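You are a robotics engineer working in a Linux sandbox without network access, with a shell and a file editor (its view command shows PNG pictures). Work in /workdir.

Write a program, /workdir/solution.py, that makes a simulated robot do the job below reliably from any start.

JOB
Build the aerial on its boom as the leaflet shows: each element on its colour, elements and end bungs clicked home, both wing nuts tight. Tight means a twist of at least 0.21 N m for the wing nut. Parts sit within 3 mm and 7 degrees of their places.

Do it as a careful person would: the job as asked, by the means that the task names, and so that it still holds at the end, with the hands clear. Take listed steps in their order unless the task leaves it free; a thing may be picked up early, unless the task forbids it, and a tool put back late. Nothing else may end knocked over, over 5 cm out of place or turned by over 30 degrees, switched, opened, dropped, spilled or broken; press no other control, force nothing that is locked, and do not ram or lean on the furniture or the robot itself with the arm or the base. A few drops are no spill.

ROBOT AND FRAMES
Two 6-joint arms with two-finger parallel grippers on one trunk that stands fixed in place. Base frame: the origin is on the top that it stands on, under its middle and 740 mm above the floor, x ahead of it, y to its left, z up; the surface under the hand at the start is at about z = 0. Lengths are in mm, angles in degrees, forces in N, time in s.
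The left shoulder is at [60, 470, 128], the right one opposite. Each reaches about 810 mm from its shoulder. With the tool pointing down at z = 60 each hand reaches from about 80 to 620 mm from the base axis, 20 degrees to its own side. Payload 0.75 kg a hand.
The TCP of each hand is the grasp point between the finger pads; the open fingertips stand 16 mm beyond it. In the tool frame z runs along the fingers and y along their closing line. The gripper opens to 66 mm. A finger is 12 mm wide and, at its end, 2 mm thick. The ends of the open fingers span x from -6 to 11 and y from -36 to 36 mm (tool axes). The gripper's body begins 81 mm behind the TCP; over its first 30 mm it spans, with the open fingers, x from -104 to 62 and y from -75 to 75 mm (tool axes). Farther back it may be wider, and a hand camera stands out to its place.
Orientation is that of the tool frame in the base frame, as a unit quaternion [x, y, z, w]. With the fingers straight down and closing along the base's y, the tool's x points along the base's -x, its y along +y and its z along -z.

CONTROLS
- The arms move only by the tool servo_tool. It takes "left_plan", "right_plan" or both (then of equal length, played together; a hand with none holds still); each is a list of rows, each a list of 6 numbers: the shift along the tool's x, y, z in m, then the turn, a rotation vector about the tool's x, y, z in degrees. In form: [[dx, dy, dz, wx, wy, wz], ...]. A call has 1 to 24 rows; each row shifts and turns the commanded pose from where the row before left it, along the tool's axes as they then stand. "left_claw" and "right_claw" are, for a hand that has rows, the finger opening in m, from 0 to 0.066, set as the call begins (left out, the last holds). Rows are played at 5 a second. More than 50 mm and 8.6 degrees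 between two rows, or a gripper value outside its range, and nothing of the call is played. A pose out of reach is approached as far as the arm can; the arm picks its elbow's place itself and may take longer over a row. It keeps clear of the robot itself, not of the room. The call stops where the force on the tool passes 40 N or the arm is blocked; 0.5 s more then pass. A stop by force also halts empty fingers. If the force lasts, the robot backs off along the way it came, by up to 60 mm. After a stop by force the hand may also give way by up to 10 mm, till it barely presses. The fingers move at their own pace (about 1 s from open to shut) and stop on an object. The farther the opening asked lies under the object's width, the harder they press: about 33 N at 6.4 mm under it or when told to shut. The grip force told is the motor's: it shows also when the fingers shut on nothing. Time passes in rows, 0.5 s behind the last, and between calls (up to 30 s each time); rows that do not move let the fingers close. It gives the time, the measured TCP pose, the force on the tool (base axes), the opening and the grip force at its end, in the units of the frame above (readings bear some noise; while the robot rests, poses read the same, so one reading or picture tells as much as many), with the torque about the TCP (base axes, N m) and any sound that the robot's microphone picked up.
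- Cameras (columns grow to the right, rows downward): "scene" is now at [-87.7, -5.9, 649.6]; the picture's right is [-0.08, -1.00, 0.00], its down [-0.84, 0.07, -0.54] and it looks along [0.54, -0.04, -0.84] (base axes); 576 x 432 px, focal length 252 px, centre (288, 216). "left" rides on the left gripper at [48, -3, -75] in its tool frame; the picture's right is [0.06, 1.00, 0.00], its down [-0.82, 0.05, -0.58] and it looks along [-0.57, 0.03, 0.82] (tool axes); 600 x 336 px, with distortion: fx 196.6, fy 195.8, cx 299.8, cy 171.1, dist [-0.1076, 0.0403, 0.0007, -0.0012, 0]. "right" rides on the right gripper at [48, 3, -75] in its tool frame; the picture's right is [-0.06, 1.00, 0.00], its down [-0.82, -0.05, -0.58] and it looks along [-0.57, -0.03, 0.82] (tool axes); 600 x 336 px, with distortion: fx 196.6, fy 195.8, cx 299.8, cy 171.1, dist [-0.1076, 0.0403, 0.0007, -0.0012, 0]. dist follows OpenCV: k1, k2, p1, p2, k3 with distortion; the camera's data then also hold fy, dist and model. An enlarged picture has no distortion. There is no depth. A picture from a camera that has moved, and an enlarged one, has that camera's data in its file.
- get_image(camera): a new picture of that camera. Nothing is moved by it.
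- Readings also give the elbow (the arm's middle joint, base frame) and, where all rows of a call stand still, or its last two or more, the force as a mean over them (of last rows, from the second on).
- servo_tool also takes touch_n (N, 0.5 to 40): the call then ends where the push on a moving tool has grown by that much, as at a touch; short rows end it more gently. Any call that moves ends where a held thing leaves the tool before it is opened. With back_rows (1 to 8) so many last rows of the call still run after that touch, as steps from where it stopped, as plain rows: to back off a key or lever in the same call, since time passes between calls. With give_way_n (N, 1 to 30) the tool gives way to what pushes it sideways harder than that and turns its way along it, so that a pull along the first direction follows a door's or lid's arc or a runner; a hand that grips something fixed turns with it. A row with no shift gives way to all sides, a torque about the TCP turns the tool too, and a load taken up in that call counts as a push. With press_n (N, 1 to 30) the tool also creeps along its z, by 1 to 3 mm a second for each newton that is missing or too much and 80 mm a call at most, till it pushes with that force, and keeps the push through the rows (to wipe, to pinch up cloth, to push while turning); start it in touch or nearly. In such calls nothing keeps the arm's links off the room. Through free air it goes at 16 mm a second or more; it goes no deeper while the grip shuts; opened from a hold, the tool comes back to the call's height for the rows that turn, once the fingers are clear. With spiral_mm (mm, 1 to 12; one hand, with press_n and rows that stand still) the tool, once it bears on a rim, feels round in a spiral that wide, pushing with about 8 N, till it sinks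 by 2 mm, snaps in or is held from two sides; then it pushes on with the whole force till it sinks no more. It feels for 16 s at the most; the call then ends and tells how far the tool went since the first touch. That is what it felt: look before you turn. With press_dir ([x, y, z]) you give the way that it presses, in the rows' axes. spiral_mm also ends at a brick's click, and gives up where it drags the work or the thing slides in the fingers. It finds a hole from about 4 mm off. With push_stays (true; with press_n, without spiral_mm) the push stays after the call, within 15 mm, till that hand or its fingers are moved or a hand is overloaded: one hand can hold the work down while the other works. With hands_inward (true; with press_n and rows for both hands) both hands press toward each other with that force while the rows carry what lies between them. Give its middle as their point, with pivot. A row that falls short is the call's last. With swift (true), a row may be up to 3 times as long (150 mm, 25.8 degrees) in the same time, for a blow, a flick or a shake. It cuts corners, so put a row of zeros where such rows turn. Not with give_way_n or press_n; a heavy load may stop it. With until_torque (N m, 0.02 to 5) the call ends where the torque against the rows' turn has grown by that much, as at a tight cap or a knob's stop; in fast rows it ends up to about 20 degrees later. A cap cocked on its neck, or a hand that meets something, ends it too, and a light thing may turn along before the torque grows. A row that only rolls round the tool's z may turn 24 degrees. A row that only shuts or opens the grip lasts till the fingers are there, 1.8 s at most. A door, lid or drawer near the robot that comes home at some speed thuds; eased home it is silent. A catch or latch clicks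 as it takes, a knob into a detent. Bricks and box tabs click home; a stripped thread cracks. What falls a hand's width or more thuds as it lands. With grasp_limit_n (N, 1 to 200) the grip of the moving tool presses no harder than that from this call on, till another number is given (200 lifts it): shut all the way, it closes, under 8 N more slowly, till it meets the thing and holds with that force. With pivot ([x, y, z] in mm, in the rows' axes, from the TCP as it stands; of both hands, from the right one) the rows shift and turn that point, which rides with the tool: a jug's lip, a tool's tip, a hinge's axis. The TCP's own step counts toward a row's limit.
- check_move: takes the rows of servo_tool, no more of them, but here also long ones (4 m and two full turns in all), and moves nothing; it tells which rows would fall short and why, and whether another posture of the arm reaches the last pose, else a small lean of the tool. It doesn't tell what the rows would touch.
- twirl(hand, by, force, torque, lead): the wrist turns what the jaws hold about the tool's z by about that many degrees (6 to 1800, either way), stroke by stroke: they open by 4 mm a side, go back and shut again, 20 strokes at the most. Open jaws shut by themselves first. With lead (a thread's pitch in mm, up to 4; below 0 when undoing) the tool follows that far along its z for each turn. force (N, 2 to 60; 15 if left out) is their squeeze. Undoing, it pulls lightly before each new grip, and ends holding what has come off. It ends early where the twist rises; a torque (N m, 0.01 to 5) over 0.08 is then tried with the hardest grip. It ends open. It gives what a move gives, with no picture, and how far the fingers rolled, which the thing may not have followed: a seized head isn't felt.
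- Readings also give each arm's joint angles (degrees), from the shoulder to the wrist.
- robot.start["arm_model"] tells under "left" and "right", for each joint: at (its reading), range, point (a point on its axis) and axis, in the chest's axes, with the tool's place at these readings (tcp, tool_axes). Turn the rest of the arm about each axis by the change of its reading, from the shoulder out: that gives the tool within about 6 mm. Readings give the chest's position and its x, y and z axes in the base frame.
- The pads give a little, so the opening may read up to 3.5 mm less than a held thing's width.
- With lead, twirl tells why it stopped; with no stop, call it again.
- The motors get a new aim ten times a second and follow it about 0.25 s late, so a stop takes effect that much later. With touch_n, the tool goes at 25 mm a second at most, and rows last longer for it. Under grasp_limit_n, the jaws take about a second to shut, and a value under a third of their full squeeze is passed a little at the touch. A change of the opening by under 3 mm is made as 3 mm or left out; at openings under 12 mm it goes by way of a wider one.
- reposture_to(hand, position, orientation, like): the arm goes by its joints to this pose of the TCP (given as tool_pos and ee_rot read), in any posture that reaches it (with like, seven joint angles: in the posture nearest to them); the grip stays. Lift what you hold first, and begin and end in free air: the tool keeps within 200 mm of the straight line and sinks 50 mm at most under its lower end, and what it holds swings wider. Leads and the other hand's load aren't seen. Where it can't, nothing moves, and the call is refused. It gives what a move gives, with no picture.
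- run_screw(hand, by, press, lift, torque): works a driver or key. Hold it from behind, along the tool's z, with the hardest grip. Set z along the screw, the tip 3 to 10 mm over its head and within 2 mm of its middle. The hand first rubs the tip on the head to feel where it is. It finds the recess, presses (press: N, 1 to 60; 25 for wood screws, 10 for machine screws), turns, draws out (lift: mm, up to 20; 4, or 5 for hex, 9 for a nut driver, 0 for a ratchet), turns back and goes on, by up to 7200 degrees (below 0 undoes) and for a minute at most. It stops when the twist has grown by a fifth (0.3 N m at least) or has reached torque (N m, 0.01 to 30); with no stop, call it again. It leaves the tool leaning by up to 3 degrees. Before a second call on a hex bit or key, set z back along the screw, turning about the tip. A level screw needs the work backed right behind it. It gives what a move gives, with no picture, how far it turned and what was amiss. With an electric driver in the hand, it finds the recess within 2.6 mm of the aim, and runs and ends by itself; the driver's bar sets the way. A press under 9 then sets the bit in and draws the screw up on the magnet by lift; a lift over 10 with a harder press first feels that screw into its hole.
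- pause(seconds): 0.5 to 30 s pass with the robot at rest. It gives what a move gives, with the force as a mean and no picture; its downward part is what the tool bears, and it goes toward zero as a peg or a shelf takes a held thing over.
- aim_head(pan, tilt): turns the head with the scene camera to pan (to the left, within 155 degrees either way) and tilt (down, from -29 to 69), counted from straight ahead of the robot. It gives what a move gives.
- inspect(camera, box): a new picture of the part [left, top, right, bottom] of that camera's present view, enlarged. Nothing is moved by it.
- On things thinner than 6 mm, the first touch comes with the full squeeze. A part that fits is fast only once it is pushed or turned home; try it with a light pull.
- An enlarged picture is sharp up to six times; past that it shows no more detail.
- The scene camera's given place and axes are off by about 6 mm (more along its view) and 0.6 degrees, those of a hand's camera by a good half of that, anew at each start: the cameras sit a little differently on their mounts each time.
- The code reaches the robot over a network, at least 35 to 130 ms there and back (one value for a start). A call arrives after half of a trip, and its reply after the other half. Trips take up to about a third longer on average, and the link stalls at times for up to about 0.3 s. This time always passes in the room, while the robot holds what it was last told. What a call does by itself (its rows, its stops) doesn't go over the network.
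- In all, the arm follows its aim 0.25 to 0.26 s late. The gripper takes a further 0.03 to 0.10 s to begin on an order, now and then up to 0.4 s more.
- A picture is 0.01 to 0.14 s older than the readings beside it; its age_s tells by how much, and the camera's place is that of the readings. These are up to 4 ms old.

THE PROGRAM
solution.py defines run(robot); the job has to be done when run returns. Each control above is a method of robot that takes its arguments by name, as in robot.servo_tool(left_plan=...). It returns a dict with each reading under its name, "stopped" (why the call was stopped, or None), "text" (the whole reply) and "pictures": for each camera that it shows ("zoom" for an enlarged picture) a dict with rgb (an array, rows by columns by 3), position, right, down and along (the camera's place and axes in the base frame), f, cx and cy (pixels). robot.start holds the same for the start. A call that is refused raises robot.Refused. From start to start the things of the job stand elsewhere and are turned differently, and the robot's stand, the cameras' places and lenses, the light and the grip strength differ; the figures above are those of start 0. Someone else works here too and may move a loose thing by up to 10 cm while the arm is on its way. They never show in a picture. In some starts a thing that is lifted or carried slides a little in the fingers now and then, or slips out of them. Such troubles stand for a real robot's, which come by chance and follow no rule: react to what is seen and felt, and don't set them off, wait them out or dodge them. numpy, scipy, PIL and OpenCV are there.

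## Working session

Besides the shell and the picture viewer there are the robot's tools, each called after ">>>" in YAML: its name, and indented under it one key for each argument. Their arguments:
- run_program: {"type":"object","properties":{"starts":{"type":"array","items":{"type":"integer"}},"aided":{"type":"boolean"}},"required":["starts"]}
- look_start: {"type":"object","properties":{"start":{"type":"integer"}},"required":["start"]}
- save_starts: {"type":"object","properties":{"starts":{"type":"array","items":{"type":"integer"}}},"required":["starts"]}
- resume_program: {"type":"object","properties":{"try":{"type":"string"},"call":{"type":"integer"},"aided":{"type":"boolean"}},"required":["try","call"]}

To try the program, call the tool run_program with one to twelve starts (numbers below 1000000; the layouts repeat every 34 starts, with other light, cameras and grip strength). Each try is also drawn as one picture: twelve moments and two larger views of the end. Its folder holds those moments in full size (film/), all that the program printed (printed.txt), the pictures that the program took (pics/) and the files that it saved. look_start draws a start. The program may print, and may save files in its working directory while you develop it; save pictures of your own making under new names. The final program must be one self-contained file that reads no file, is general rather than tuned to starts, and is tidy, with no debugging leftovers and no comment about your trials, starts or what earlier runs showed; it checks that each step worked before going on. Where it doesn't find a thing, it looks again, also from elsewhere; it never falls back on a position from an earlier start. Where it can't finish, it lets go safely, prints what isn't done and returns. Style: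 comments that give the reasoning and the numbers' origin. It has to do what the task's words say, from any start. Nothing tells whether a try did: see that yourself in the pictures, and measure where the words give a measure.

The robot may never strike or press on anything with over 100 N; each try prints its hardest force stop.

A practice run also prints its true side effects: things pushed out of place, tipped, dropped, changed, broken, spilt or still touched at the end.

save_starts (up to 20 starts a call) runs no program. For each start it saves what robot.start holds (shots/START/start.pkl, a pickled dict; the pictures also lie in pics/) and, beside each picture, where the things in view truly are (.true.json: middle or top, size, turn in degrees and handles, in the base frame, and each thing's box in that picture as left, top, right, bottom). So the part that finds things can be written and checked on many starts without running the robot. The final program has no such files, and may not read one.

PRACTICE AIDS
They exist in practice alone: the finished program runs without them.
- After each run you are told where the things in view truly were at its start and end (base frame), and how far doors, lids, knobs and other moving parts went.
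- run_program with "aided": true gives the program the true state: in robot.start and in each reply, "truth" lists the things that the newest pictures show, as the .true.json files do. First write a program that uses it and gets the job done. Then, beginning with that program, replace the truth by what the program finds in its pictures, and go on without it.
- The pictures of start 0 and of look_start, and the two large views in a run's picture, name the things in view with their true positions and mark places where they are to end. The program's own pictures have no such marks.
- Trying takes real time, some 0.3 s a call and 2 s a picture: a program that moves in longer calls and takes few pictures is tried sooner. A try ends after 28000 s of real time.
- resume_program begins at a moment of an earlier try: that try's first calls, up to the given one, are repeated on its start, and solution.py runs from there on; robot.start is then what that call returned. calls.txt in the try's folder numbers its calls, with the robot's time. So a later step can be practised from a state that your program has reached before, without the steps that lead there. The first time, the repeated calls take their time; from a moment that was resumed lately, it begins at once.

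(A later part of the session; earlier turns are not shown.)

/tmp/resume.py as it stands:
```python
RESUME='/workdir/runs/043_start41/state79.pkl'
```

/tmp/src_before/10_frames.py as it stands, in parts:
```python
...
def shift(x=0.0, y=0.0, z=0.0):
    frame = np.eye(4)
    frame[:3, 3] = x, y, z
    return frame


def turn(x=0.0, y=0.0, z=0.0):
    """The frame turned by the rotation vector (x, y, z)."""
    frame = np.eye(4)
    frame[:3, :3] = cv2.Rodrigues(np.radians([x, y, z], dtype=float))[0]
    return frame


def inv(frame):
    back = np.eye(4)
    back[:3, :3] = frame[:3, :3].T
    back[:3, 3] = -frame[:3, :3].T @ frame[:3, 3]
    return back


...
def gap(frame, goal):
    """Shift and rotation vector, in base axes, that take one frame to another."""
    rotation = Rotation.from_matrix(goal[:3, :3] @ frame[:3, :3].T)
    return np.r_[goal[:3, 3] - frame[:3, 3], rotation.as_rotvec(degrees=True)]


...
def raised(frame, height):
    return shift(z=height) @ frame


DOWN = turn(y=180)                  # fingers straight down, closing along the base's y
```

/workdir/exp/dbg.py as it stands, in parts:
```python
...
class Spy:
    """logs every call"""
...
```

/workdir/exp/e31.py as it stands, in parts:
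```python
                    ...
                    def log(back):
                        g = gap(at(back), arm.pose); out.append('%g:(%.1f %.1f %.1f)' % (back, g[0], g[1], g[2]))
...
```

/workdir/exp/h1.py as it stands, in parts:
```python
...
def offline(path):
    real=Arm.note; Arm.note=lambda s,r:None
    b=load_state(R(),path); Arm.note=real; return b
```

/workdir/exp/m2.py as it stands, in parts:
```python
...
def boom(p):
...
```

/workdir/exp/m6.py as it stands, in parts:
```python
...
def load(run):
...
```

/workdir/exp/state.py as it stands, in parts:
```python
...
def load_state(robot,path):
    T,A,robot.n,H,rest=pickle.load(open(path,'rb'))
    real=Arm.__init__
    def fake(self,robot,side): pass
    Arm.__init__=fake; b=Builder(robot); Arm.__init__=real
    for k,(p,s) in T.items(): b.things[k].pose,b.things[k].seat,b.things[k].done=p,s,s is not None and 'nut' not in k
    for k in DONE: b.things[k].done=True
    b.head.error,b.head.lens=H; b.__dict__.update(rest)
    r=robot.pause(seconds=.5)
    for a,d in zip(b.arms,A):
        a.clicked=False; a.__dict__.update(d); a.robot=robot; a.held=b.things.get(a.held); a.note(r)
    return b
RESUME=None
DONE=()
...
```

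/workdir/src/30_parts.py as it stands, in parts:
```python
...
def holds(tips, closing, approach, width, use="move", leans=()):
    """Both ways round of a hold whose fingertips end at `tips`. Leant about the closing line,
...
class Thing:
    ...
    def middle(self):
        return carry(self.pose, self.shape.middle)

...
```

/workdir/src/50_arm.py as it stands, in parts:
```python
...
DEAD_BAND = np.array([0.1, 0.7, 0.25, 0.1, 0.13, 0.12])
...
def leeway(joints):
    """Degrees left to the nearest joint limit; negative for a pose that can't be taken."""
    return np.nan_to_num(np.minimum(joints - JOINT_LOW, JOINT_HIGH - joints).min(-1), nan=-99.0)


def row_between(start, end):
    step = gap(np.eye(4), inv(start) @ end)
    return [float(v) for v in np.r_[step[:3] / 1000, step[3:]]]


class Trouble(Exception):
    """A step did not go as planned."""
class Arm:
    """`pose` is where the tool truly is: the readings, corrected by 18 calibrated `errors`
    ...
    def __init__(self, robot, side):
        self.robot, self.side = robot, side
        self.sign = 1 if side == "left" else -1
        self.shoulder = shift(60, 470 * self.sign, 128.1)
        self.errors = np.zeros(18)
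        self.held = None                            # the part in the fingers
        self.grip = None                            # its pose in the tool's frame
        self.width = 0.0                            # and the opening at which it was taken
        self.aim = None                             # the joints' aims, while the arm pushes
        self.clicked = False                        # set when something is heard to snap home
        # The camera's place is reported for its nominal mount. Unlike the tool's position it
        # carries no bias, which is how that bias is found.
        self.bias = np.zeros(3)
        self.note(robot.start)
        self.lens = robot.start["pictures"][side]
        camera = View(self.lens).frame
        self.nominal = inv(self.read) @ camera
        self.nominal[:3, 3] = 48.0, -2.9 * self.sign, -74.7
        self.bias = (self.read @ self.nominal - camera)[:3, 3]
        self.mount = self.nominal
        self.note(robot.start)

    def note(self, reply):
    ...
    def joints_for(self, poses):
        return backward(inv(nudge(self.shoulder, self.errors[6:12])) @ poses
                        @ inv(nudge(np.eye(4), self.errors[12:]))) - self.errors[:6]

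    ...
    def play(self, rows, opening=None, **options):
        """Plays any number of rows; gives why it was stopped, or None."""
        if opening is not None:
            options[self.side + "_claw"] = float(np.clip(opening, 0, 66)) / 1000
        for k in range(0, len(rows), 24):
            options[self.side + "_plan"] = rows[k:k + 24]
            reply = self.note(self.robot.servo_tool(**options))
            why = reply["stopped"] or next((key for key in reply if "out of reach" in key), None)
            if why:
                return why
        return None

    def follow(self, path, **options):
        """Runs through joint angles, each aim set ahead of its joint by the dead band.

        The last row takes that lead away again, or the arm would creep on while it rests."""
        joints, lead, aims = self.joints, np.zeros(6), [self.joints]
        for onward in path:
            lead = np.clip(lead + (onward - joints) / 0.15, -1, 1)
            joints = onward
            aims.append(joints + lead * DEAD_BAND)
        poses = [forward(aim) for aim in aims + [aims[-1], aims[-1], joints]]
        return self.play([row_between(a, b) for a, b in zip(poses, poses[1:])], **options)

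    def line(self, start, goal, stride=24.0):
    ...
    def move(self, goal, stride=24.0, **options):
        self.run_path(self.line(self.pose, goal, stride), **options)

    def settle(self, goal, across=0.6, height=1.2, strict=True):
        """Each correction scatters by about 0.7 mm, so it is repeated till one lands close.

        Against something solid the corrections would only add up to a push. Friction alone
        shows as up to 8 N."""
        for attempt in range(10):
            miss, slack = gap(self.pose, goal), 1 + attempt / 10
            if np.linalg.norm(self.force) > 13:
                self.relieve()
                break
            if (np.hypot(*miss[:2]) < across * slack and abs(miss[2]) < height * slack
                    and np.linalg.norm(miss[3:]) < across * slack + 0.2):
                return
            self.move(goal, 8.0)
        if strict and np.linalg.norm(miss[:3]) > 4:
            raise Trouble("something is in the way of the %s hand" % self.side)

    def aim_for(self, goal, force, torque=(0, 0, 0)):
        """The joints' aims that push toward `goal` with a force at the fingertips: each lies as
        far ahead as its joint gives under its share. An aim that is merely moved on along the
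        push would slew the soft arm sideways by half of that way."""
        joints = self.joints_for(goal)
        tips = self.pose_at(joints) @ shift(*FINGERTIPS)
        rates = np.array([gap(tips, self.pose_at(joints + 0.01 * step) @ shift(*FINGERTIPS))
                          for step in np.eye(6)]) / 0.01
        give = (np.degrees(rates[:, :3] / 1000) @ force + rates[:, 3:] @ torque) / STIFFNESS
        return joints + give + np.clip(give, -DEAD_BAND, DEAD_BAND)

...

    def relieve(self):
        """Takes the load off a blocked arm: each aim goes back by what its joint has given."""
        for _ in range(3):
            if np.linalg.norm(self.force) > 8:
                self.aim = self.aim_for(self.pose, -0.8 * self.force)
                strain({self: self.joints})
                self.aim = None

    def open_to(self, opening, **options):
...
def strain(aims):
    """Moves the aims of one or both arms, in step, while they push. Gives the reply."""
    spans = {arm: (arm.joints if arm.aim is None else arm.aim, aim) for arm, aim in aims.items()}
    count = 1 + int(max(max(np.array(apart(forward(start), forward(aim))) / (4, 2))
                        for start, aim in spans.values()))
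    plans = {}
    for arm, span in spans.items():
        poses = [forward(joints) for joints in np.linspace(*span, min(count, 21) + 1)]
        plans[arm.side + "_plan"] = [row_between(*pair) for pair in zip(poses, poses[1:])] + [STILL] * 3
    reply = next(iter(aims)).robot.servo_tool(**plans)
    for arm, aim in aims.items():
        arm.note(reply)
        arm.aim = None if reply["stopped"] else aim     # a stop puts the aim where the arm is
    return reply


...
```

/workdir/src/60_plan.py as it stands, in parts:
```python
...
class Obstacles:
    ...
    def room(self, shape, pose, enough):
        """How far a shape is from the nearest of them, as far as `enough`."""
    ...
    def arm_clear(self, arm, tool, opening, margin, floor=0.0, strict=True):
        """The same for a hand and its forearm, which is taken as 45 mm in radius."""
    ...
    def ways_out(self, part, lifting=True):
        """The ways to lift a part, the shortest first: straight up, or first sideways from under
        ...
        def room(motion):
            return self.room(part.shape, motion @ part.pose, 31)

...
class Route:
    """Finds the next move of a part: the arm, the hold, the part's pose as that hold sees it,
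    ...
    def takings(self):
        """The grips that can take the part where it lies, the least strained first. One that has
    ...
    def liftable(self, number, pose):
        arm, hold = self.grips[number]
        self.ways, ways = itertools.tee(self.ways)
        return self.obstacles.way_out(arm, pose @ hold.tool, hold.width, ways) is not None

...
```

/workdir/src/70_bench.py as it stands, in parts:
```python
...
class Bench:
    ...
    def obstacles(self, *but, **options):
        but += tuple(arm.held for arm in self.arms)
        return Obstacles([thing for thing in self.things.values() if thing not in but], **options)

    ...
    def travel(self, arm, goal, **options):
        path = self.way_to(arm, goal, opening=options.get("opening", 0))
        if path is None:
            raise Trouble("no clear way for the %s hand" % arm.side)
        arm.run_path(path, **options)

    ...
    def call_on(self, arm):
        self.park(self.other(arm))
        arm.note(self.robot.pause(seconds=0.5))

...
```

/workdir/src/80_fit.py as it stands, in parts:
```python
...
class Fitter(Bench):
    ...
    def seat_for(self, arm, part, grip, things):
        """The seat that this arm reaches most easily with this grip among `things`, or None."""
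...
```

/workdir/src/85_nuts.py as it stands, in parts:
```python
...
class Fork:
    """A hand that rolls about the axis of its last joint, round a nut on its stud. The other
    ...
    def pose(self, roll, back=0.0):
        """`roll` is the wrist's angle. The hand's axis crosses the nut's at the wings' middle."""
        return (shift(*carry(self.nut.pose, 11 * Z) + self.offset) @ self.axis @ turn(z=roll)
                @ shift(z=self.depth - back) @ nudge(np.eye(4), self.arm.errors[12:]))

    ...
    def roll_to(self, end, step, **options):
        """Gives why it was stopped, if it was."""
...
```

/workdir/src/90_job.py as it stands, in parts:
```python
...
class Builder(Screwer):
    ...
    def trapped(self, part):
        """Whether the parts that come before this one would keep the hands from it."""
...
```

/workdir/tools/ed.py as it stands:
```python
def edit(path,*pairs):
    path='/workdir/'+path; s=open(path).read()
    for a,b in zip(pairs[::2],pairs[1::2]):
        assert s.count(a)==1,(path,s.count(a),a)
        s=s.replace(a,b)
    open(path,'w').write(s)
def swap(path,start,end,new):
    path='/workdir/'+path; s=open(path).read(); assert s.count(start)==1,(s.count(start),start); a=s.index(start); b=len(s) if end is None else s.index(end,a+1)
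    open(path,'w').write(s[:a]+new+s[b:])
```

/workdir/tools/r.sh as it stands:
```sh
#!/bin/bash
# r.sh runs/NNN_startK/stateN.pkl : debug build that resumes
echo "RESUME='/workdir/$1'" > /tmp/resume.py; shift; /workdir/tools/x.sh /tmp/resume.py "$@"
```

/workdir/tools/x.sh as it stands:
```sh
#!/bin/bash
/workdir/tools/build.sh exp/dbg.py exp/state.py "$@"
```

```bash
cd /workdir && grep -E "MOVE|slide|Trying|STATE" runs/043_start48/printed.txt | sed 's/  */ /g' | cut -c1-100 | awk '{printf "%s%s", $0, (/MOVE|Trying/ ? "\n" : " | ")}' | sed 's/wall [0-9]* cpu [0-9]* sim [0-9]*//; s/\[v[0-9]*\] slide \(0\.[0-9]*\) \[[^]]*\]/sl/' | tail -32; cat exp/h1.py; cat tools/pl.sh; cat tools/ed.py
```

```text
STATE 124  | sl 0.0 | MOVE 133 first bung right 10 move [ 252. -160. 12.] [ 296. -150.]
STATE 152  | sl 0.0 | MOVE 161 first bung right 0 mount [ 289. -140. 8.] mount
STATE 207  | sl -1.0 | MOVE 217 second bung right 10 move [325. -42. 12.] [270. -26.]
Trying again: the second bung lies otherwise than it seemed
STATE 225  | sl -1.0 | MOVE 235 second bung left 11 move [307. 14. 12.] [260. 28.]
STATE 255  | sl -1.0 | MOVE 264 second bung left 5 mount [261. 38. 9.] mount
STATE 347  | sl 10.1 | MOVE 357 green element right 32 free [ 424. -101. 9.] [272. -20.]
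STATE 380  | sl 10.1 | MOVE 389 red element right 12 move [ 504. -521. 9.] [ 510. -494.]
STATE 406  | sl 10.1 | MOVE 414 red element right 11 move [ 501. -499. 10.] [ 500. -500.]
STATE 434  | sl 10.1 | MOVE 443 red element right 0 mount [ 492. -500. 12.] mount
STATE 472  | sl 10.5 | MOVE 481 yellow element right 11 move [ 296. -499. 9.] [ 320. -470.]
STATE 501  | sl 10.5 | MOVE 510 yellow element right 0 mount [ 321. -469. 12.] mount
STATE 538  | sl 9.2 | MOVE 547 green element left 10 move [260. -21. 7.] [260. -20.]
STATE 564  | sl 9.2 | MOVE 574 green element right 0 mount [258. -22. 13.] mount
Trying again: the green element can't be mounted as it is held
STATE 621  | sl 9.8 | MOVE 630 green element right 0 mount [ 498. -412. 10.] mount
STATE 655  | sl 10.4 | MOVE 663 blue element right 34 free [ 411. -234. 9.] [ 506. -400.]
STATE 684  | sl 10.4 | MOVE 693 blue element right 10 move [ 499. -409. 10.] [ 500. -410.]
STATE 711  | sl 10.4 | MOVE 720 blue element right 0 mount [ 501. -412. 13.] mount
STATE 757  | sl 10.2 | MOVE 765 white element right 10 move [ 493. -632. 9.] [ 470. -500.]
STATE 789  | sl 10.2 | MOVE 798 white element right 0 mount [ 469. -501. 14.] mount
STATE 844  | sl 9.0 | MOVE 852 dipole left 0 mount [456. 252. 9.] [260. 70.]
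Trying again: stopped in row 8 (left hand): the held thing left the tool; the commanded pose is now 
STATE 871  | sl 9.0 | MOVE 894 dipole right 0 mount [261. 71. 9.] mount
STATE 947  | sl 10.4 | Trying again: no hand can get at the block
STATE 964  | sl 10.4 | Trying again: no hand can get at the block
STATE 980  | sl 10.4 | Trying again: no hand can get at the block
STATE 996  | sl 10.4 | Trying again: no hand can get at the block
STATE 1012  | sl 10.4 | Trying again: no hand can get at the block
STATE 1029  | exec(open('/workdir/tools/dev.py').read()); exec(open('/workdir/exp/state.py').read())
class R:
    def pause(s,**k): return None
def offline(path):
    real=Arm.note; Arm.note=lambda s,r:None
    b=load_state(R(),path); Arm.note=real; return b
#!/bin/bash
cd /workdir; export OMP_NUM_THREADS=1 OPENBLAS_NUM_THREADS=1
(python3 exp/p2.py 0 1 2 3 4 5 6 7 8 9 > /tmp/o1.txt 2>&1 &  python3 exp/p2.py 10 11 12 13 14 15 16 17 18 19 > /tmp/o2.txt 2>&1; wait); cat /tmp/o1.txt /tmp/o2.txt
def edit(path,*pairs):
    path='/workdir/'+path; s=open(path).read()
    for a,b in zip(pairs[::2],pairs[1::2]):
        assert s.count(a)==1,(path,s.count(a),a)
        s=s.replace(a,b)
    open(path,'w').write(s)
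def swap(path,start,end,new):
    path='/workdir/'+path; s=open(path).read(); assert s.count(start)==1,(s.count(start),start); a=s.index(start); b=len(s) if end is None else s.index(end,a+1)
    open(path,'w').write(s[:a]+new+s[b:])
```

```bash
cd /workdir && cat exp/p2.py; tools/x.sh; cat > /tmp/a.py <<'EOF'
exec(open('/workdir/exp/h1.py').read())
import time
for st in (347,757,844,947):
    b=offline('/workdir/runs/043_start48/state%d.pkl'%st)
    blk=b.things['block']
    print(st,blk.middle.round(),'trapped',b.trapped(blk), 'boom',b.boom.pose[:3,3].round())
    r=Route(b.arms,blk,b.obstacles(blk),2); tk=r.takings(); print('  takings',[(r.grips[n][0].side,n%len(blk.kind.holds),r.grips[n][1].use,r.liftable(n,p)) for n,p in tk][:12])
    print('  ',{k:t.middle.round()[:2].tolist() for k,t in b.things.items() if t.seat is None and t.home and t.pose is not None})
blk=b.things['block']
for arm in b.arms:
    for h in blk.kind.holds[:10:5]:
        print(arm.side,b.seat_for(arm,blk,inv(h.tool),b.things.values()) is not None)
EOF
python3 /tmp/a.py
```

```text
"""dry run of the job's planning on surveyed layouts"""
exec(open('/workdir/exp/off.py').read())
import io,contextlib
def dry(st,verbose=True):
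    P=pickle.load(open(f'/workdir/exp/sv{st}.pkl','rb')); b=Builder.__new__(Builder); b.things=all_things(); b.arms=[fake_arm(s) for s in('left','right')]
    b.parts=[t for t in b.things.values() if t.home]; b.boom,b.cradle=b.things['boom'],b.things['cradle']
    for k,p in P.items(): b.things[k].pose=p
    out=[]; T=time.time(); n=0
    for part in b.parts:
        if part.pose is None: part.seat=part.home.seats[0]; b.slide_boom(0); continue
        for it in range(12):
            t=time.time()
            try: moved,m=b.choose(part)
            except Trouble as e: pickle.dump({k:(t.pose,t.seat) for k,t in b.things.items()},open('/tmp/fail%d_%s.pkl'%(st,part.name.replace(' ','_')),'wb')); out.append('FAIL %s'%e); part.seat=part.home.seats[0]; b.slide_boom(0); break
            n+=1; arm=m.arm; note=''
            moved.pose=m.taken; tool=m.taken@m.hold.tool; arm.opening=66; arm.joints=arm.joints_for(shift(250,470*arm.sign,300)@DOWN)
            if b.way_to(arm,tool@shift(z=-LOOK_BACK),opening=0) is None:
                arm.opening=m.hold.width+PLAY
                if b.way_to(arm,tool@shift(z=-LOOK_BACK)) is None: note+='!noway'
            ob=b.obstacles(moved); w=ob.way_out(arm,tool,m.hold.width,ob.ways_out(moved,m.hold.use!='drag')); arm.held,arm.grip,arm.opening=moved,inv(m.hold.tool),m.hold.width
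            if leeway(arm.joints_for(w[-1]@tool))<-4: note+='!liftreach'
            arm.joints=arm.joints_for(w[-1]@tool)
            if m.put is None:
                seat=b.seat_for(arm,part,arm.grip,b.things.values()); goal=b.stations(part,seat,arm.grip)[0]
            else: goal=raised(m.put,45)@inv(arm.grip)
            if '!lift' not in note and b.way_to(arm,goal) is None: note+='!nocarry'
            arm.held=None
            out.append('%s:%s%d%s%s%s%s'%(moved.name.replace('first ','1').replace('second ','2')[:3],arm.side[0],[h is m.hold for h in moved.kind.holds].index(True),'f'*(m.hold.use=='free'),'~'*bool(np.hypot(*(w[-1]@tool-tool)[:2,3])>1 or w[-1][0,0]<.99)+'D'*(m.hold.use=='drag'),'*' if m.put is None else '>(%d,%d)'%tuple(m.put[:2,3]),note)+('[%.0fs]'%(time.time()-t) if time.time()-t>8 else ''))
            if m.put is None: part.seat=seat; b.slide_boom(0); break
            moved.pose=m.put
        else: out.append('LOOP'); part.seat=part.home.seats[0]; b.slide_boom(0)
    print(st,n,'moves %.0fs'%(time.time()-T),' '.join(out),flush=True)
if __name__=='__main__':
    for st in map(int,sys.argv[1:]): dry(st)
2519 solution.py
347 [ 397. -361.    8.] trapped True boom [ 380. -113.    0.]
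  takings []
   {'red element': [504.0, -521.0], 'yellow element': [296.0, -499.0], 'green element': [424.0, -101.0], 'blue element': [411.0, -234.0], 'white element': [493.0, -632.0], 'dipole': [456.0, 252.0], 'block': [397.0, -361.0], 'cover': [188.0, -197.0], 'reflector': [261.0, 421.0], 'first nut': [289.0, -296.0], 'second nut': [235.0, -556.0]}
757 [ 397. -361.    8.] trapped True boom [ 380. -113.    0.]
  takings [('right', 11, 'move', False)]
   {'white element': [493.0, -632.0], 'dipole': [456.0, 252.0], 'block': [397.0, -361.0], 'cover': [188.0, -197.0], 'reflector': [261.0, 421.0], 'first nut': [289.0, -296.0], 'second nut': [235.0, -556.0]}
844 [ 397. -361.    8.] trapped False boom [ 380. -112.    0.]
  takings [('right', 11, 'move', False)]
   {'dipole': [456.0, 252.0], 'block': [397.0, -361.0], 'cover': [188.0, -197.0], 'reflector': [261.0, 421.0], 'first nut': [289.0, -296.0], 'second nut': [235.0, -556.0]}
947 [ 397. -361.    8.] trapped False boom [ 380. -114.    0.]
  takings [('right', 11, 'move', False)]
   {'block': [397.0, -361.0], 'cover': [188.0, -197.0], 'reflector': [261.0, 421.0], 'first nut': [289.0, -296.0], 'second nut': [235.0, -556.0]}
left False
left False
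right True
right True
```

```bash
cd /workdir && cat > /tmp/a.py <<'EOF'
exec(open('/workdir/exp/h1.py').read())
import time
b=offline('/workdir/runs/043_start48/state947.pkl')
blk=b.things['block']; print(blk.pose.round(2))
ob=b.obstacles(blk)
r=Route(b.arms,blk,ob,2); n,p=r.takings()[0]; arm,hold=r.grips[n]; tool=p@hold.tool; print(tool.round(2),arm.joints_for(tool).round())
print([round(ob.room(blk.shape,shift(z=z)@blk.pose,31),1) for z in (0,2,4,8)])
for k,w in enumerate(itertools.islice(ob.ways_out(blk),120)):
    ok=[ob.arm_clear(arm,m@tool,hold.width,1,-9) for m in w]
    if k<12 or all(ok): print(k,gap(blk.pose,w[-1]@blk.pose).round(),''.join('.x'[not o] for o in ok),[round(float(leeway(arm.joints_for(m@tool)))) for m in w][-8:])
EOF
python3 /tmp/a.py | head -40
```

```text
[[   1.      0.01    0.    396.78]
 [  -0.01    1.      0.   -360.5 ]
 [   0.      0.      1.      0.  ]
 [   0.      0.      0.      1.  ]]
[[   0.01    1.      0.01  396.68]
 [   0.71   -0.01    0.71 -373.79]
 [   0.71    0.     -0.71   15.61]
 [   0.      0.      0.      1.  ]] [ -9.  19. 123.  53.  61.  42.]
[np.float64(12.3), np.float64(10.3), np.float64(8.3), np.float64(4.3)]
0 [20.  0. 60.  0.  0.  0.] xxx........ [46, 47, 48, 49, 50, 51, 52, 52]
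1 [15. 13. 60.  0.  0.  0.] xxxxxxxx... [47, 48, 48, 49, 50, 51, 51, 52]
2 [ 15. -13.  60.   0.   0.   0.] x.......... [46, 47, 48, 49, 50, 51, 52, 51]
3 [19. -7. 60.  0.  0.  0.] xx......... [46, 47, 48, 49, 50, 51, 52, 51]
4 [19.  7. 60.  0.  0.  0.] xxxxxx..... [46, 47, 48, 49, 50, 51, 52, 53]
5 [ -7. -39.  60.   0.   0.   0.] x............ [47, 47, 47, 48, 48, 48, 49, 49]
6 [40.  0. 60.  0.  0.  0.] xxx........... [43, 44, 45, 46, 47, 48, 49, 50]
7 [-40.   0.  60.   0.   0.   0.] xx.xxxxxxx.... [38, 38, 38, 39, 39, 39, 40, 40]
8 [-31. -26.  60.   0.   0.   0.] x............. [41, 41, 42, 42, 42, 42, 43, 43]
9 [-20. -35.  60.   0.   0.   0.] x............. [44, 44, 44, 45, 45, 45, 46, 46]
10 [  7. -39.  60.   0.   0.   0.] x............. [46, 47, 48, 50, 51, 50, 49, 48]
11 [ 20. -35.  60.   0.   0.   0.] x............. [45, 46, 47, 48, 49, 50, 49, 49]
```

```bash
cd /workdir && cat > /tmp/e.py <<'EOF'
import sys; sys.path.insert(0,'/workdir/tools')
from ed import *
edit('src/50_arm.py',
'''        self.clicked = False                        # set when''','''        self.wound = np.zeros(6)                    # what they have not followed of small moves
        self.clicked = False                        # set when''',
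'''        return self.play([row_between(a, b) for a, b in zip(poses, poses[1:])], **options)
''','''        stopped = self.play([row_between(a, b) for a, b in zip(poses, poses[1:])], **options)
        stuck = (abs(self.joints - aims[0]) < 0.6) & (not stopped)
        self.wound = np.where(stuck, self.wound + joints - self.joints, 0)
        return stopped
''')
swap('src/50_arm.py','    def settle(','    def aim_for(','''    def settle(self, goal, across=0.6, height=1.2, strict=True):
        """Each correction scatters by about 0.7 mm, so it is repeated till one lands close.

        Against something solid the corrections would only add up to a push; friction alone shows
        as up to 8 N. What they add up to within the dead bands is taken back at the end, or it
        would throw the next move off by up to 6 mm."""
        for attempt in range(10):
            miss, slack = gap(self.pose, goal), 1 + attempt / 10
            if np.linalg.norm(self.force) > 13:
                self.relieve()
                break
            if (np.hypot(*miss[:2]) < across * slack and abs(miss[2]) < height * slack
                    and np.linalg.norm(miss[3:]) < across * slack + 0.2):
                break
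            self.move(goal, 8.0)
        if (abs(self.wound) > DEAD_BAND / 3 + 0.05).any() and UNWIND: #DBG
        #REAL if (abs(self.wound) > DEAD_BAND / 3 + 0.05).any():
            self.draw_back(self.joints + self.wound)
        if strict and np.linalg.norm(miss[:3]) > 4 + height:
            raise Trouble("something is in the way of the %s hand" % self.side)

''')
edit('src/50_arm.py','''                self.aim = self.aim_for(self.pose, -0.8 * self.force)
                strain({self: self.joints})
                self.aim = None
''','''                self.draw_back(self.aim_for(self.pose, -0.8 * self.force))
''','''    def relieve(self):''','''    def draw_back(self, aim):
        """Takes the joints' aims from where they are reckoned to be to where the joints are."""
        self.aim = aim
        strain({self: self.joints})
        self.aim = None

    def relieve(self):''',
'''        arm.note(reply)
        arm.aim = None if''','''        arm.note(reply)
        arm.wound = np.zeros(6)
        arm.aim = None if''')
edit('exp/state.py','a.clicked=False;','a.clicked=False; a.wound=np.zeros(6);','RESUME=None','UNWIND=True\nRESUME=None')
EOF
python3 /tmp/e.py; cat > exp/e32.py <<'EOF'
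def run(robot):
    global UNWIND
    robot = Spy(robot)
    b = load_state(robot, RESUME)
    rng = np.random.default_rng(0); res = {0: [], 1: []}
    for arm in b.arms:
        b.call_on(arm)
        for x, y in ((380, 100), (280, 0), (380, 250)):
            base = shift(x, y * arm.sign, 130) @ turn(z=90*arm.sign) @ DOWN
            b.travel(arm, base)
            for rep in range(12):
                UNWIND = rep % 2
                tool = shift(*rng.normal(0, 3.0, 3)) @ base
                arm.move(raised(tool, 25), 8.0); arm.move(tool, 6.0)
                n = robot.n
                arm.settle(tool, 0.5, 0.8); n = robot.n - n
                g0 = gap(tool, arm.pose)[:3]
                if rep % 4 < 2:
                    Fork.roll_to(type('F', (), {'arm': arm}), arm.joints[5] + 100, 4.0)
                    g1 = gap(tool, arm.pose)[:3]
                    Fork.roll_to(type('F', (), {'arm': arm}), arm.joints[5] - 100, 23.0)
                else:
                    arm.move(raised(tool, -10), 2.0); g1 = gap(raised(tool, -10), arm.pose)[:3]
                res[UNWIND].append(np.r_[rep % 4 < 2, n, g0, g1])
    for k, v in res.items():
        v = np.array(v)
        for kind in (1, 0):
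            w = v[v[:, 0] == kind]
            print('unwind', k, 'roll' if kind else 'down', 'calls %.1f' % w[:, 1].mean(), 'after settle', np.sqrt((w[:, 2:5] ** 2).mean(0)), 'after', np.sqrt((w[:, 5:] ** 2).mean(0)), 'max', abs(w[:, 5:]).max(0))
EOF
tools/r.sh runs/043_start41/state79.pkl exp/e32.py
```

```text
2563 solution.py
```

>>> resume_program:
  try: "043_start41"
  call: 79
  aided: true

```text
start 41: the program ran to its end; ended at 1346 s after 611 calls; force stops 0; side effects: none; picture: runs/045_start41/film.png
truly, at the start (base frame, mm): 
truly, at the end (base frame, mm): 
unwind 0 roll calls 4.0 after settle [0.27 0.38 0.59] after [1.51 1.35 1.07] max [2.8  2.73 3.1 ]
unwind 0 down calls 4.7 after settle [0.43 0.38 0.68] after [0.58 0.76 2.5 ] max [1.44 1.5  4.31]
unwind 1 roll calls 5.1 after settle [0.89 0.59 0.83] after [2.38 1.92 0.84] max [3.83 3.25 1.44]
unwind 1 down calls 4.3 after settle [0.46 0.47 0.79] after [0.69 0.79 2.79] max [1.3  1.36 5.14]
```

```bash
cd /workdir && cat > exp/e33.py <<'EOF'
def run(robot):
    global UNWIND
    UNWIND = False
    robot = Spy(robot)
    b = load_state(robot, RESUME)
    rng = np.random.default_rng(0); log = []; tag = ['']
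    real = Arm.follow
    def follow(self, path, **o):
        q0 = self.joints.copy(); r = real(self, path, **o)
        log.append((self.side, tag[0], q0, np.array(path[-1]), self.joints.copy(), len(path))); return r
    Arm.follow = follow
    for arm in b.arms:
        b.call_on(arm)
        for x, y in ((380, 100), (280, 0), (380, 250)):
            base = shift(x, y * arm.sign, 130) @ turn(z=90*arm.sign) @ DOWN
            tag[0] = 'travel'; b.travel(arm, base)
            for rep in range(6):
                tool = shift(*rng.normal(0, 3.0, 3)) @ base
                tag[0] = 'up'; arm.move(raised(tool, 25), 8.0); tag[0] = 'main'; arm.move(tool, 6.0)
                tag[0] = 'settle'; arm.settle(tool, 0.5, 0.8)
                tag[0] = 'down'; arm.move(raised(tool, -10), 2.0)
    pickle.dump(log, open('fl.pkl', 'wb'))
EOF
tools/r.sh runs/043_start41/state79.pkl exp/e33.py
```

```text
2556 solution.py
```

>>> resume_program:
  try: "043_start41"
  call: 79
  aided: true

```text
start 41: the program ran to its end; ended at 686 s after 269 calls; force stops 0; side effects: none; picture: runs/046_start41/film.png
truly, at the start (base frame, mm): 
truly, at the end (base frame, mm):
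```

```bash
cd /workdir && cat > /tmp/a.py <<'EOF'
import pickle,numpy as np
np.set_printoptions(precision=2,suppress=True,linewidth=200,formatter={'float':lambda v:'%5.2f'%v})
L=pickle.load(open('runs/046_start41/fl.pkl','rb'))
e=np.zeros(6)
for k,(side,tag,q0,g,q1,n) in enumerate(L[:64]):
    if tag=='travel': e[:]=0
    else: e+=g-q1
    print('%-6s cmd %s  moved %s  e %s'%(tag,(g-q0)[:3],(q1-q0)[:3],e[:3]))
EOF
python3 /tmp/a.py
```

```text
       cmd [-23.92 -26.60 -23.40]  moved [-25.27 -27.09 -23.05]  e [ 1.35  0.49 -0.35]
travel cmd [-52.93 58.37 -33.13]  moved [-53.08 58.50 -32.00]  e [ 0.00  0.00  0.00]
up     cmd [ 0.18 -0.63 -5.50]  moved [ 0.13 -0.14 -6.43]  e [ 0.04 -0.49  0.93]
main   cmd [ 0.02  0.06  4.84]  moved [-0.00  0.09  4.77]  e [ 0.07 -0.52  1.00]
settle cmd [ 0.03 -0.03  0.07]  moved [-0.02  0.06  0.05]  e [ 0.12 -0.60  1.02]
down   cmd [ 0.04  0.24  1.42]  moved [ 0.10  0.15  1.44]  e [ 0.05 -0.51  1.01]
up     cmd [-0.14 -0.58 -5.51]  moved [ 0.02 -0.14 -5.00]  e [-0.11 -0.95  0.50]
main   cmd [-0.18  0.12  3.40]  moved [-0.31 -0.01  3.32]  e [ 0.03 -0.82  0.59]
settle cmd [ 0.13  0.13  0.08]  moved [ 0.08  0.03 -0.02]  e [ 0.08 -0.73  0.69]
settle cmd [ 0.05  0.10  0.10]  moved [ 0.05 -0.02  0.02]  e [ 0.08 -0.61  0.76]
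settle cmd [ 0.00  0.12  0.08]  moved [ 0.00  0.09 -0.11]  e [ 0.08 -0.58  0.95]
settle cmd [-0.00  0.03  0.18]  moved [-0.01 -0.00  0.15]  e [ 0.09 -0.56  0.98]
down   cmd [ 0.01  0.36  1.43]  moved [ 0.03  0.39  1.20]  e [ 0.06 -0.59  1.21]
up     cmd [ 0.67 -1.11 -4.14]  moved [ 0.71 -0.42 -3.06]  e [ 0.02 -1.29  0.13]
main   cmd [-0.06 -0.08  2.73]  moved [-0.12  0.06  1.58]  e [ 0.09 -1.43  1.27]
settle cmd [ 0.06 -0.14  1.15]  moved [-0.03 -0.03  1.60]  e [ 0.19 -1.53  0.83]
settle cmd [ 0.10 -0.11 -0.45]  moved [ 0.19 -0.07 -0.53]  e [ 0.09 -1.57  0.91]
settle cmd [-0.09 -0.04  0.09]  moved [ 0.00 -0.01  0.13]  e [-0.01 -1.60  0.87]
down   cmd [-0.11  0.32  1.32]  moved [-0.08  0.06  1.18]  e [-0.03 -1.34  1.02]
up     cmd [-1.07 -1.03 -4.95]  moved [-1.05 -1.06 -4.26]  e [-0.04 -1.32  0.34]
main   cmd [-0.03  0.62  3.16]  moved [-0.06  0.08  2.38]  e [-0.01 -0.77  1.12]
settle cmd [ 0.03  0.54  0.79]  moved [-0.02  0.14  1.15]  e [ 0.04 -0.37  0.76]
settle cmd [ 0.05  0.41 -0.36]  moved [-0.01  0.41 -0.38]  e [ 0.10 -0.37  0.78]
down   cmd [ 0.05  0.34  1.40]  moved [ 0.02  0.25  1.43]  e [ 0.13 -0.27  0.74]
up     cmd [-0.15 -1.42 -3.61]  moved [-0.09 -0.41 -3.12]  e [ 0.06 -1.27  0.25]
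main   cmd [-0.08 -0.32  3.22]  moved [-0.01 -0.03  2.42]  e [-0.01 -1.56  1.05]
settle cmd [-0.07 -0.29  0.80]  moved [-0.02 -0.38  0.96]  e [-0.07 -1.47  0.89]
down   cmd [-0.06  0.46  1.17]  moved [-0.01  0.09  0.87]  e [-0.12 -1.10  1.20]
up     cmd [ 0.35  0.08 -6.51]  moved [ 0.18 -0.10 -6.05]  e [ 0.06 -0.91  0.74]
main   cmd [ 0.16  0.79  3.38]  moved [ 0.16  0.41  3.05]  e [ 0.06 -0.53  1.06]
settle cmd [-0.00  0.39  0.33]  moved [ 0.04  0.19  0.64]  e [ 0.01 -0.34  0.75]
settle cmd [-0.04  0.19 -0.32]  moved [-0.00  0.52 -0.46]  e [-0.02 -0.66  0.89]
settle cmd [-0.04 -0.33  0.14]  moved [-0.02  0.07 -0.11]  e [-0.04 -1.06  1.14]
settle cmd [-0.02 -0.39  0.25]  moved [-0.03 -0.00  0.13]  e [-0.03 -1.45  1.26]
settle cmd [ 0.01 -0.39  0.12]  moved [ 0.04 -0.13  0.54]  e [-0.05 -1.71  0.84]
settle cmd [-0.03 -0.26 -0.42]  moved [-0.05 -0.53 -0.21]  e [-0.03 -1.45  0.63]
settle cmd [ 0.02  0.27 -0.21]  moved [-0.03 -0.07 -0.20]  e [ 0.02 -1.11  0.62]
settle cmd [ 0.05  0.34 -0.01]  moved [ 0.06  0.05 -0.13]  e [ 0.01 -0.83  0.74]
settle cmd [-0.01  0.28  0.12]  moved [-0.01  0.07 -0.03]  e [ 0.00 -0.61  0.89]
settle cmd [-0.00  0.21  0.15]  moved [ 0.03  0.10  0.36]  e [-0.03 -0.50  0.68]
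down   cmd [-0.04  0.46  1.16]  moved [-0.05  0.67  0.72]  e [-0.02 -0.71  1.13]
travel cmd [-15.68  6.85 -13.56]  moved [-15.68  7.04 -13.72]  e [ 0.00  0.00  0.00]
up     cmd [ 0.29 -0.94 -3.26]  moved [ 0.10 -0.12 -2.93]  e [ 0.18 -0.82 -0.33]
main   cmd [ 0.17 -0.64  4.14]  moved [ 0.11 -0.33  3.96]  e [ 0.24 -1.13 -0.15]
settle cmd [ 0.06 -0.31  0.18]  moved [ 0.03 -0.67  0.38]  e [ 0.28 -0.77 -0.35]
settle cmd [ 0.03  0.35 -0.20]  moved [-0.01  0.04 -0.33]  e [ 0.31 -0.46 -0.21]
settle cmd [ 0.04  0.32  0.13]  moved [ 0.09  0.05 -0.09]  e [ 0.26 -0.19  0.01]
settle cmd [-0.05  0.27  0.23]  moved [ 0.01 -0.07  0.46]  e [ 0.20  0.15 -0.23]
settle cmd [-0.07  0.34 -0.24]  moved [-0.10  0.21 -0.42]  e [ 0.23  0.28 -0.04]
settle cmd [ 0.03  0.13  0.19]  moved [ 0.13  0.27  0.09]  e [ 0.13  0.14  0.05]
down   cmd [-0.10  0.06  1.66]  moved [-0.02  0.05  1.54]  e [ 0.04  0.14  0.17]
up     cmd [-0.01  1.19 -8.87]  moved [-0.05  1.23 -8.89]  e [ 0.07  0.10  0.20]
main   cmd [ 0.02 -0.01  4.74]  moved [-0.07  0.13  4.99]  e [ 0.16 -0.04 -0.06]
settle cmd [ 0.09 -0.14 -0.26]  moved [ 0.07 -0.05 -0.45]  e [ 0.18 -0.13  0.13]
settle cmd [ 0.02 -0.09  0.19]  moved [ 0.11  0.11 -0.16]  e [ 0.09 -0.33  0.48]
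settle cmd [-0.09 -0.20  0.35]  moved [-0.11 -0.04  0.79]  e [ 0.11 -0.48  0.04]
settle cmd [ 0.02 -0.16 -0.44]  moved [-0.04 -0.06 -0.50]  e [ 0.16 -0.59  0.10]
settle cmd [ 0.06 -0.10  0.05]  moved [ 0.00 -0.03 -0.16]  e [ 0.22 -0.66  0.31]
settle cmd [ 0.06 -0.07  0.21]  moved [ 0.04  0.10 -0.17]  e [ 0.24 -0.83  0.69]
settle cmd [ 0.02 -0.17  0.38]  moved [ 0.02 -0.11  1.05]  e [ 0.24 -0.89  0.02]
settle cmd [ 0.00 -0.06 -0.67]  moved [ 0.01 -0.04 -1.18]  e [ 0.23 -0.90  0.53]
settle cmd [-0.01 -0.01  0.51]  moved [ 0.03 -0.03  1.17]  e [ 0.20 -0.88 -0.14]
settle cmd [-0.04  0.02 -0.67]  moved [ 0.02 -0.10 -0.41]  e [ 0.14 -0.77 -0.40]
down   cmd [-0.06  0.27  1.38]  moved [-0.01  0.05  0.79]  e [ 0.08 -0.54  0.19]
```

```bash
cd /workdir && n=$(grep -n "until_torque" runs/043_start37/log.txt | sed -n 5p | cut -d: -f1); sed -n "$((n-1)),$((n+30))p" runs/043_start37/log.txt | sed 's/  */ /g; s/servo_tool//' | cut -c1-200
```

```text
#1139 [1951]  {'until_torque': 0.12, 'left_plan': 24} t=2074 p=[377.9 5.9 95. ] q=[ 55.7 47.4 0. 41.1 -0.4 91.1 -121.1] F=[ 2.5 -2.2 -1. ] T=[0.07 0.05 0.01] w=19.0 g=0 | 
#1140 [1954]  {'until_torque': 0.12, 'left_plan': 6} t=2076 p=[378.9 6.2 98.1] q=[ 55.7 47.4 0. 40.6 -0.5 91.4 -159.8] F=[ 3.2 -2.7 0.8] T=[0.09 0.02 0.01] w=19.0 g=1 | 
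#1141 [1956]  {'left_plan': 4} t=2078 p=[378.7 6. 98.3] q=[ 55.7 47.4 0. 40.6 -0.4 91.4 -140.4] F=[ 1.2 -1.9 -0.5] T=[ 0.07 0.01 -0.03] w=18.7 g=0 | 
#1142 [1959]  {'left_plan': 6} t=2079 p=[377.2 3.8 120.1] q=[ 55.8 47.7 0. 35.8 -0.2 95.3 -140.2] F=[ 3.5 -4.2 0.2] T=[ 0.11 0.03 -0.01] w=18.7 g=0 | 
#1143 [1959] inspect {'camera': 'left', 'box': [168, 67, 408, 201]} | 
#1144 [1961]  {'left_claw': 0.019, 'left_plan': 10} t=2083 p=[377.4 3.2 122. ] q=[55.8 47.6 0. 35.5 0. 95.5 64.4] F=[ 1.4 -1.4 0.6] T=[ 0.05 -0.04 0.04] w=18.7 g=0 | 
#1145 [1962]  {'left_plan': 5} t=2084 p=[378.5 5.3 116.4] q=[55.6 47.7 0. 36.6 0. 94.9 65.3] F=[-3.1 6.7 -1.7] T=[-0.12 -0.05 -0.03] w=18.7 g=0 | 
#1146 [1963]  {'left_plan': 4} t=2086 p=[378.4 5.3 109.3] q=[55.6 47.7 0. 37.9 0. 93.8 64.8] F=[-4.1 5.2 -2.8] T=[-0.11 -0.06 0.02] w=18.7 g=0 | 
#1147 [1964]  {'left_plan': 6} t=2088 p=[377.8 7.3 86.4] q=[55.6 47.7 0. 42.3 -0.3 90.2 64.9] F=[-1.7 1.8 -2.4] T=[-0.1 -0.02 -0.02] w=18.7 g=0 | 
#1148 [1965]  {'left_plan': 4} t=2089 p=[377.8 4.1 92.9] q=[55.7 47.7 0. 41.1 0.2 90.6 64.7] F=[ 1. 0. -1.] T=[-0.04 -0.07 0.01] w=18.7 g=0 | 
#1149 [1972]  {'until_torque': 0.12, 'left_plan': 24} t=2094 p=[377.6 4.2 94.7] q=[ 55.7 47.6 0. 40.9 -0.1 90.8 -120.8] F=[-3.2 3.4 -1.5] T=[-0.09 -0.08 0.02] w=18.9 g=1 | 
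#1150 [1975]  {'until_torque': 0.12, 'left_plan': 6} t=2096 p=[378.1 4.4 98.1] q=[ 55.7 47.5 0. 40.3 -0.1 91.4 -159.3] F=[ 0. 0.9 -1.2] T=[ 0.05 -0.02 0.05] w=19.0 g=1 | 
#1151 [1977]  {'left_plan': 4} t=2098 p=[377.9 4.3 95.2] q=[ 55.7 47.5 0. 40.9 -0.1 90.8 -139.9] F=[ 1.8 -1.5 0.5] T=[0.07 0.09 0. ] w=18.7 g=0 | 
#1152 [1980]  {'left_plan': 6} t=2100 p=[377.2 3.6 126.1] q=[ 55.7 47.4 0. 35.2 0.1 95.9 -140.2] F=[-4. 5.6 -1.7] T=[-0.09 -0.11 -0.02] w=18.7 g=0 | 
#1153 [1980] inspect {'camera': 'left', 'box': [172, 67, 401, 195]} | 
#1154 [1983]  {'left_claw': 0.019, 'left_plan': 10} t=2103 p=[377. 4.1 125.2] q=[55.7 47.4 0. 35.4 0.1 95.9 64.7] F=[-3.3 4.4 -2.5] T=[-0.1 -0.09 0.01] w=18.7 g=0 | 
#1155 [1984]  {'left_plan': 6} t=2105 p=[378.2 3. 115. ] q=[55.7 48.1 0. 36. 0. 94.8 64.8] F=[ 1.2 -1. 1. ] T=[0.08 0.05 0.02] w=18.7 g=0 | 
#1156 [1985]  {'left_plan': 4} t=2106 p=[377.8 3.7 107.4] q=[55.7 48.5 0. 36.7 0. 94.5 64.4] F=[-3.5 4.7 -1.6] T=[-0.12 -0.05 -0.02] w=18.7 g=0 | 
#1157 [1985]  {'left_plan': 4} t=2108 p=[378.2 3.1 113.2] q=[55.7 48.5 0. 35.7 0. 95.2 64.7] F=[-3.6 6.5 -2.1] T=[-0.14 -0.07 -0.04] w=18.7 g=0 | 
#1158 [1987]  {'left_plan': 7} t=2110 p=[377.9 4.8 87.7] q=[55.7 48.2 0. 41.2 -0.1 90.6 64.8] F=[-2.8 2.9 -1.3] T=[-0.09 -0.07 0.03] w=18.7 g=0 | 
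#1159 [1988]  {'left_plan': 4} t=2111 p=[378.8 2.7 92.2] q=[55.7 48.1 0. 40.3 0. 90.8 64.4] F=[ 3.1 -4.5 1.2] T=[0.09 0.09 0. ] w=18.7 g=0 | 
#1160 [1996]  {'until_torque': 0.12, 'left_plan': 24} t=2117 p=[378.8 3.7 93.7] q=[ 55.7 48.1 0. 40.1 -0.1 91.3 -121. ] F=[ 2.1 -2.6 2.1] T=[0.13 0.07 0.02] w=19.0 g=1 | 
#1161 [1999]  {'until_torque': 0.12, 'left_plan': 6} t=2119 p=[379.6 4.6 93.6] q=[ 55.6 48.1 0. 40.2 -0.1 91.3 -160. ] F=[ 2.3 -1.5 1.4] T=[0.1 0.09 0.02] w=19.0 g=1 | 
#1162 [2001]  {'left_plan': 4} t=2120 p=[380. 4.4 93.3] q=[ 55.6 48.1 0. 40.2 -0.3 91.1 -140.3] F=[ 3. -4.3 0.4] T=[ 0.08 0.09 -0.01] w=18.7 g=0 | 
#1163 [2004]  {'left_plan': 7} t=2122 p=[377. 2.9 119.6] q=[ 55.8 48.4 0. 34.6 0. 96.2 -140.3] F=[ 2.4 -4.7 0.3] T=[0.1 0.07 0. ] w=18.7 g=0 | 
#1164 [2004] inspect {'camera': 'left', 'box': [168, 66, 408, 200]} | 
#1165 [2007]  {'left_claw': 0.019, 'left_plan': 10} t=2125 p=[376.9 2.6 120.9] q=[55.8 48.4 0. 34.4 0.1 96.3 63.5] F=[-3.3 4.9 -1.6] T=[-0.04 -0.06 -0.02] w=18.7 g=0 | 
#1166 [2007]  {'left_plan': 5} t=2127 p=[376.9 3.4 108.9] q=[55.8 48.4 0. 36.6 0.1 94.6 64.4] F=[-1.3 2.2 -1.3] T=[-0.04 -0.04 -0.03] w=18.7 g=0 | 
#1167 [2008]  {'left_plan': 4} t=2128 p=[378.3 3.5 109.6] q=[55.7 48.4 0. 36.5 0.1 94.5 64.3] F=[ 3.6 -4.6 1. ] T=[0.07 0.1 0.01] w=18.7 g=0 | 
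#1168 [2009]  {'left_plan': 6} t=2130 p=[378.8 4.4 86.1] q=[55.7 48.4 0. 40.9 -0.3 90.6 64. ] F=[ 1.5 -3.1 -0.2] T=[0.04 0. 0.01] w=18.7 g=0 | 
#1169 [2010]  {'left_plan': 4} t=2132 p=[378.2 4.3 92.1] q=[55.7 48.1 0. 40.4 -0.1 91.2 64. ] F=[-1.2 0.7 -1.4] T=[-0.03 -0.14 0.01] w=18.7 g=0 | 
#1170 [2017]  {'until_torque': 0.12, 'left_plan': 24} t=2137 p=[377.6 3.6 96.6] q=[ 55.8 47.5 0. 40.7 -0.2 90.9 -121. ] F=[ 1.9 -1.8 2.5] T=[0. 0.1 0.05] w=18.9 g=0 | 
```

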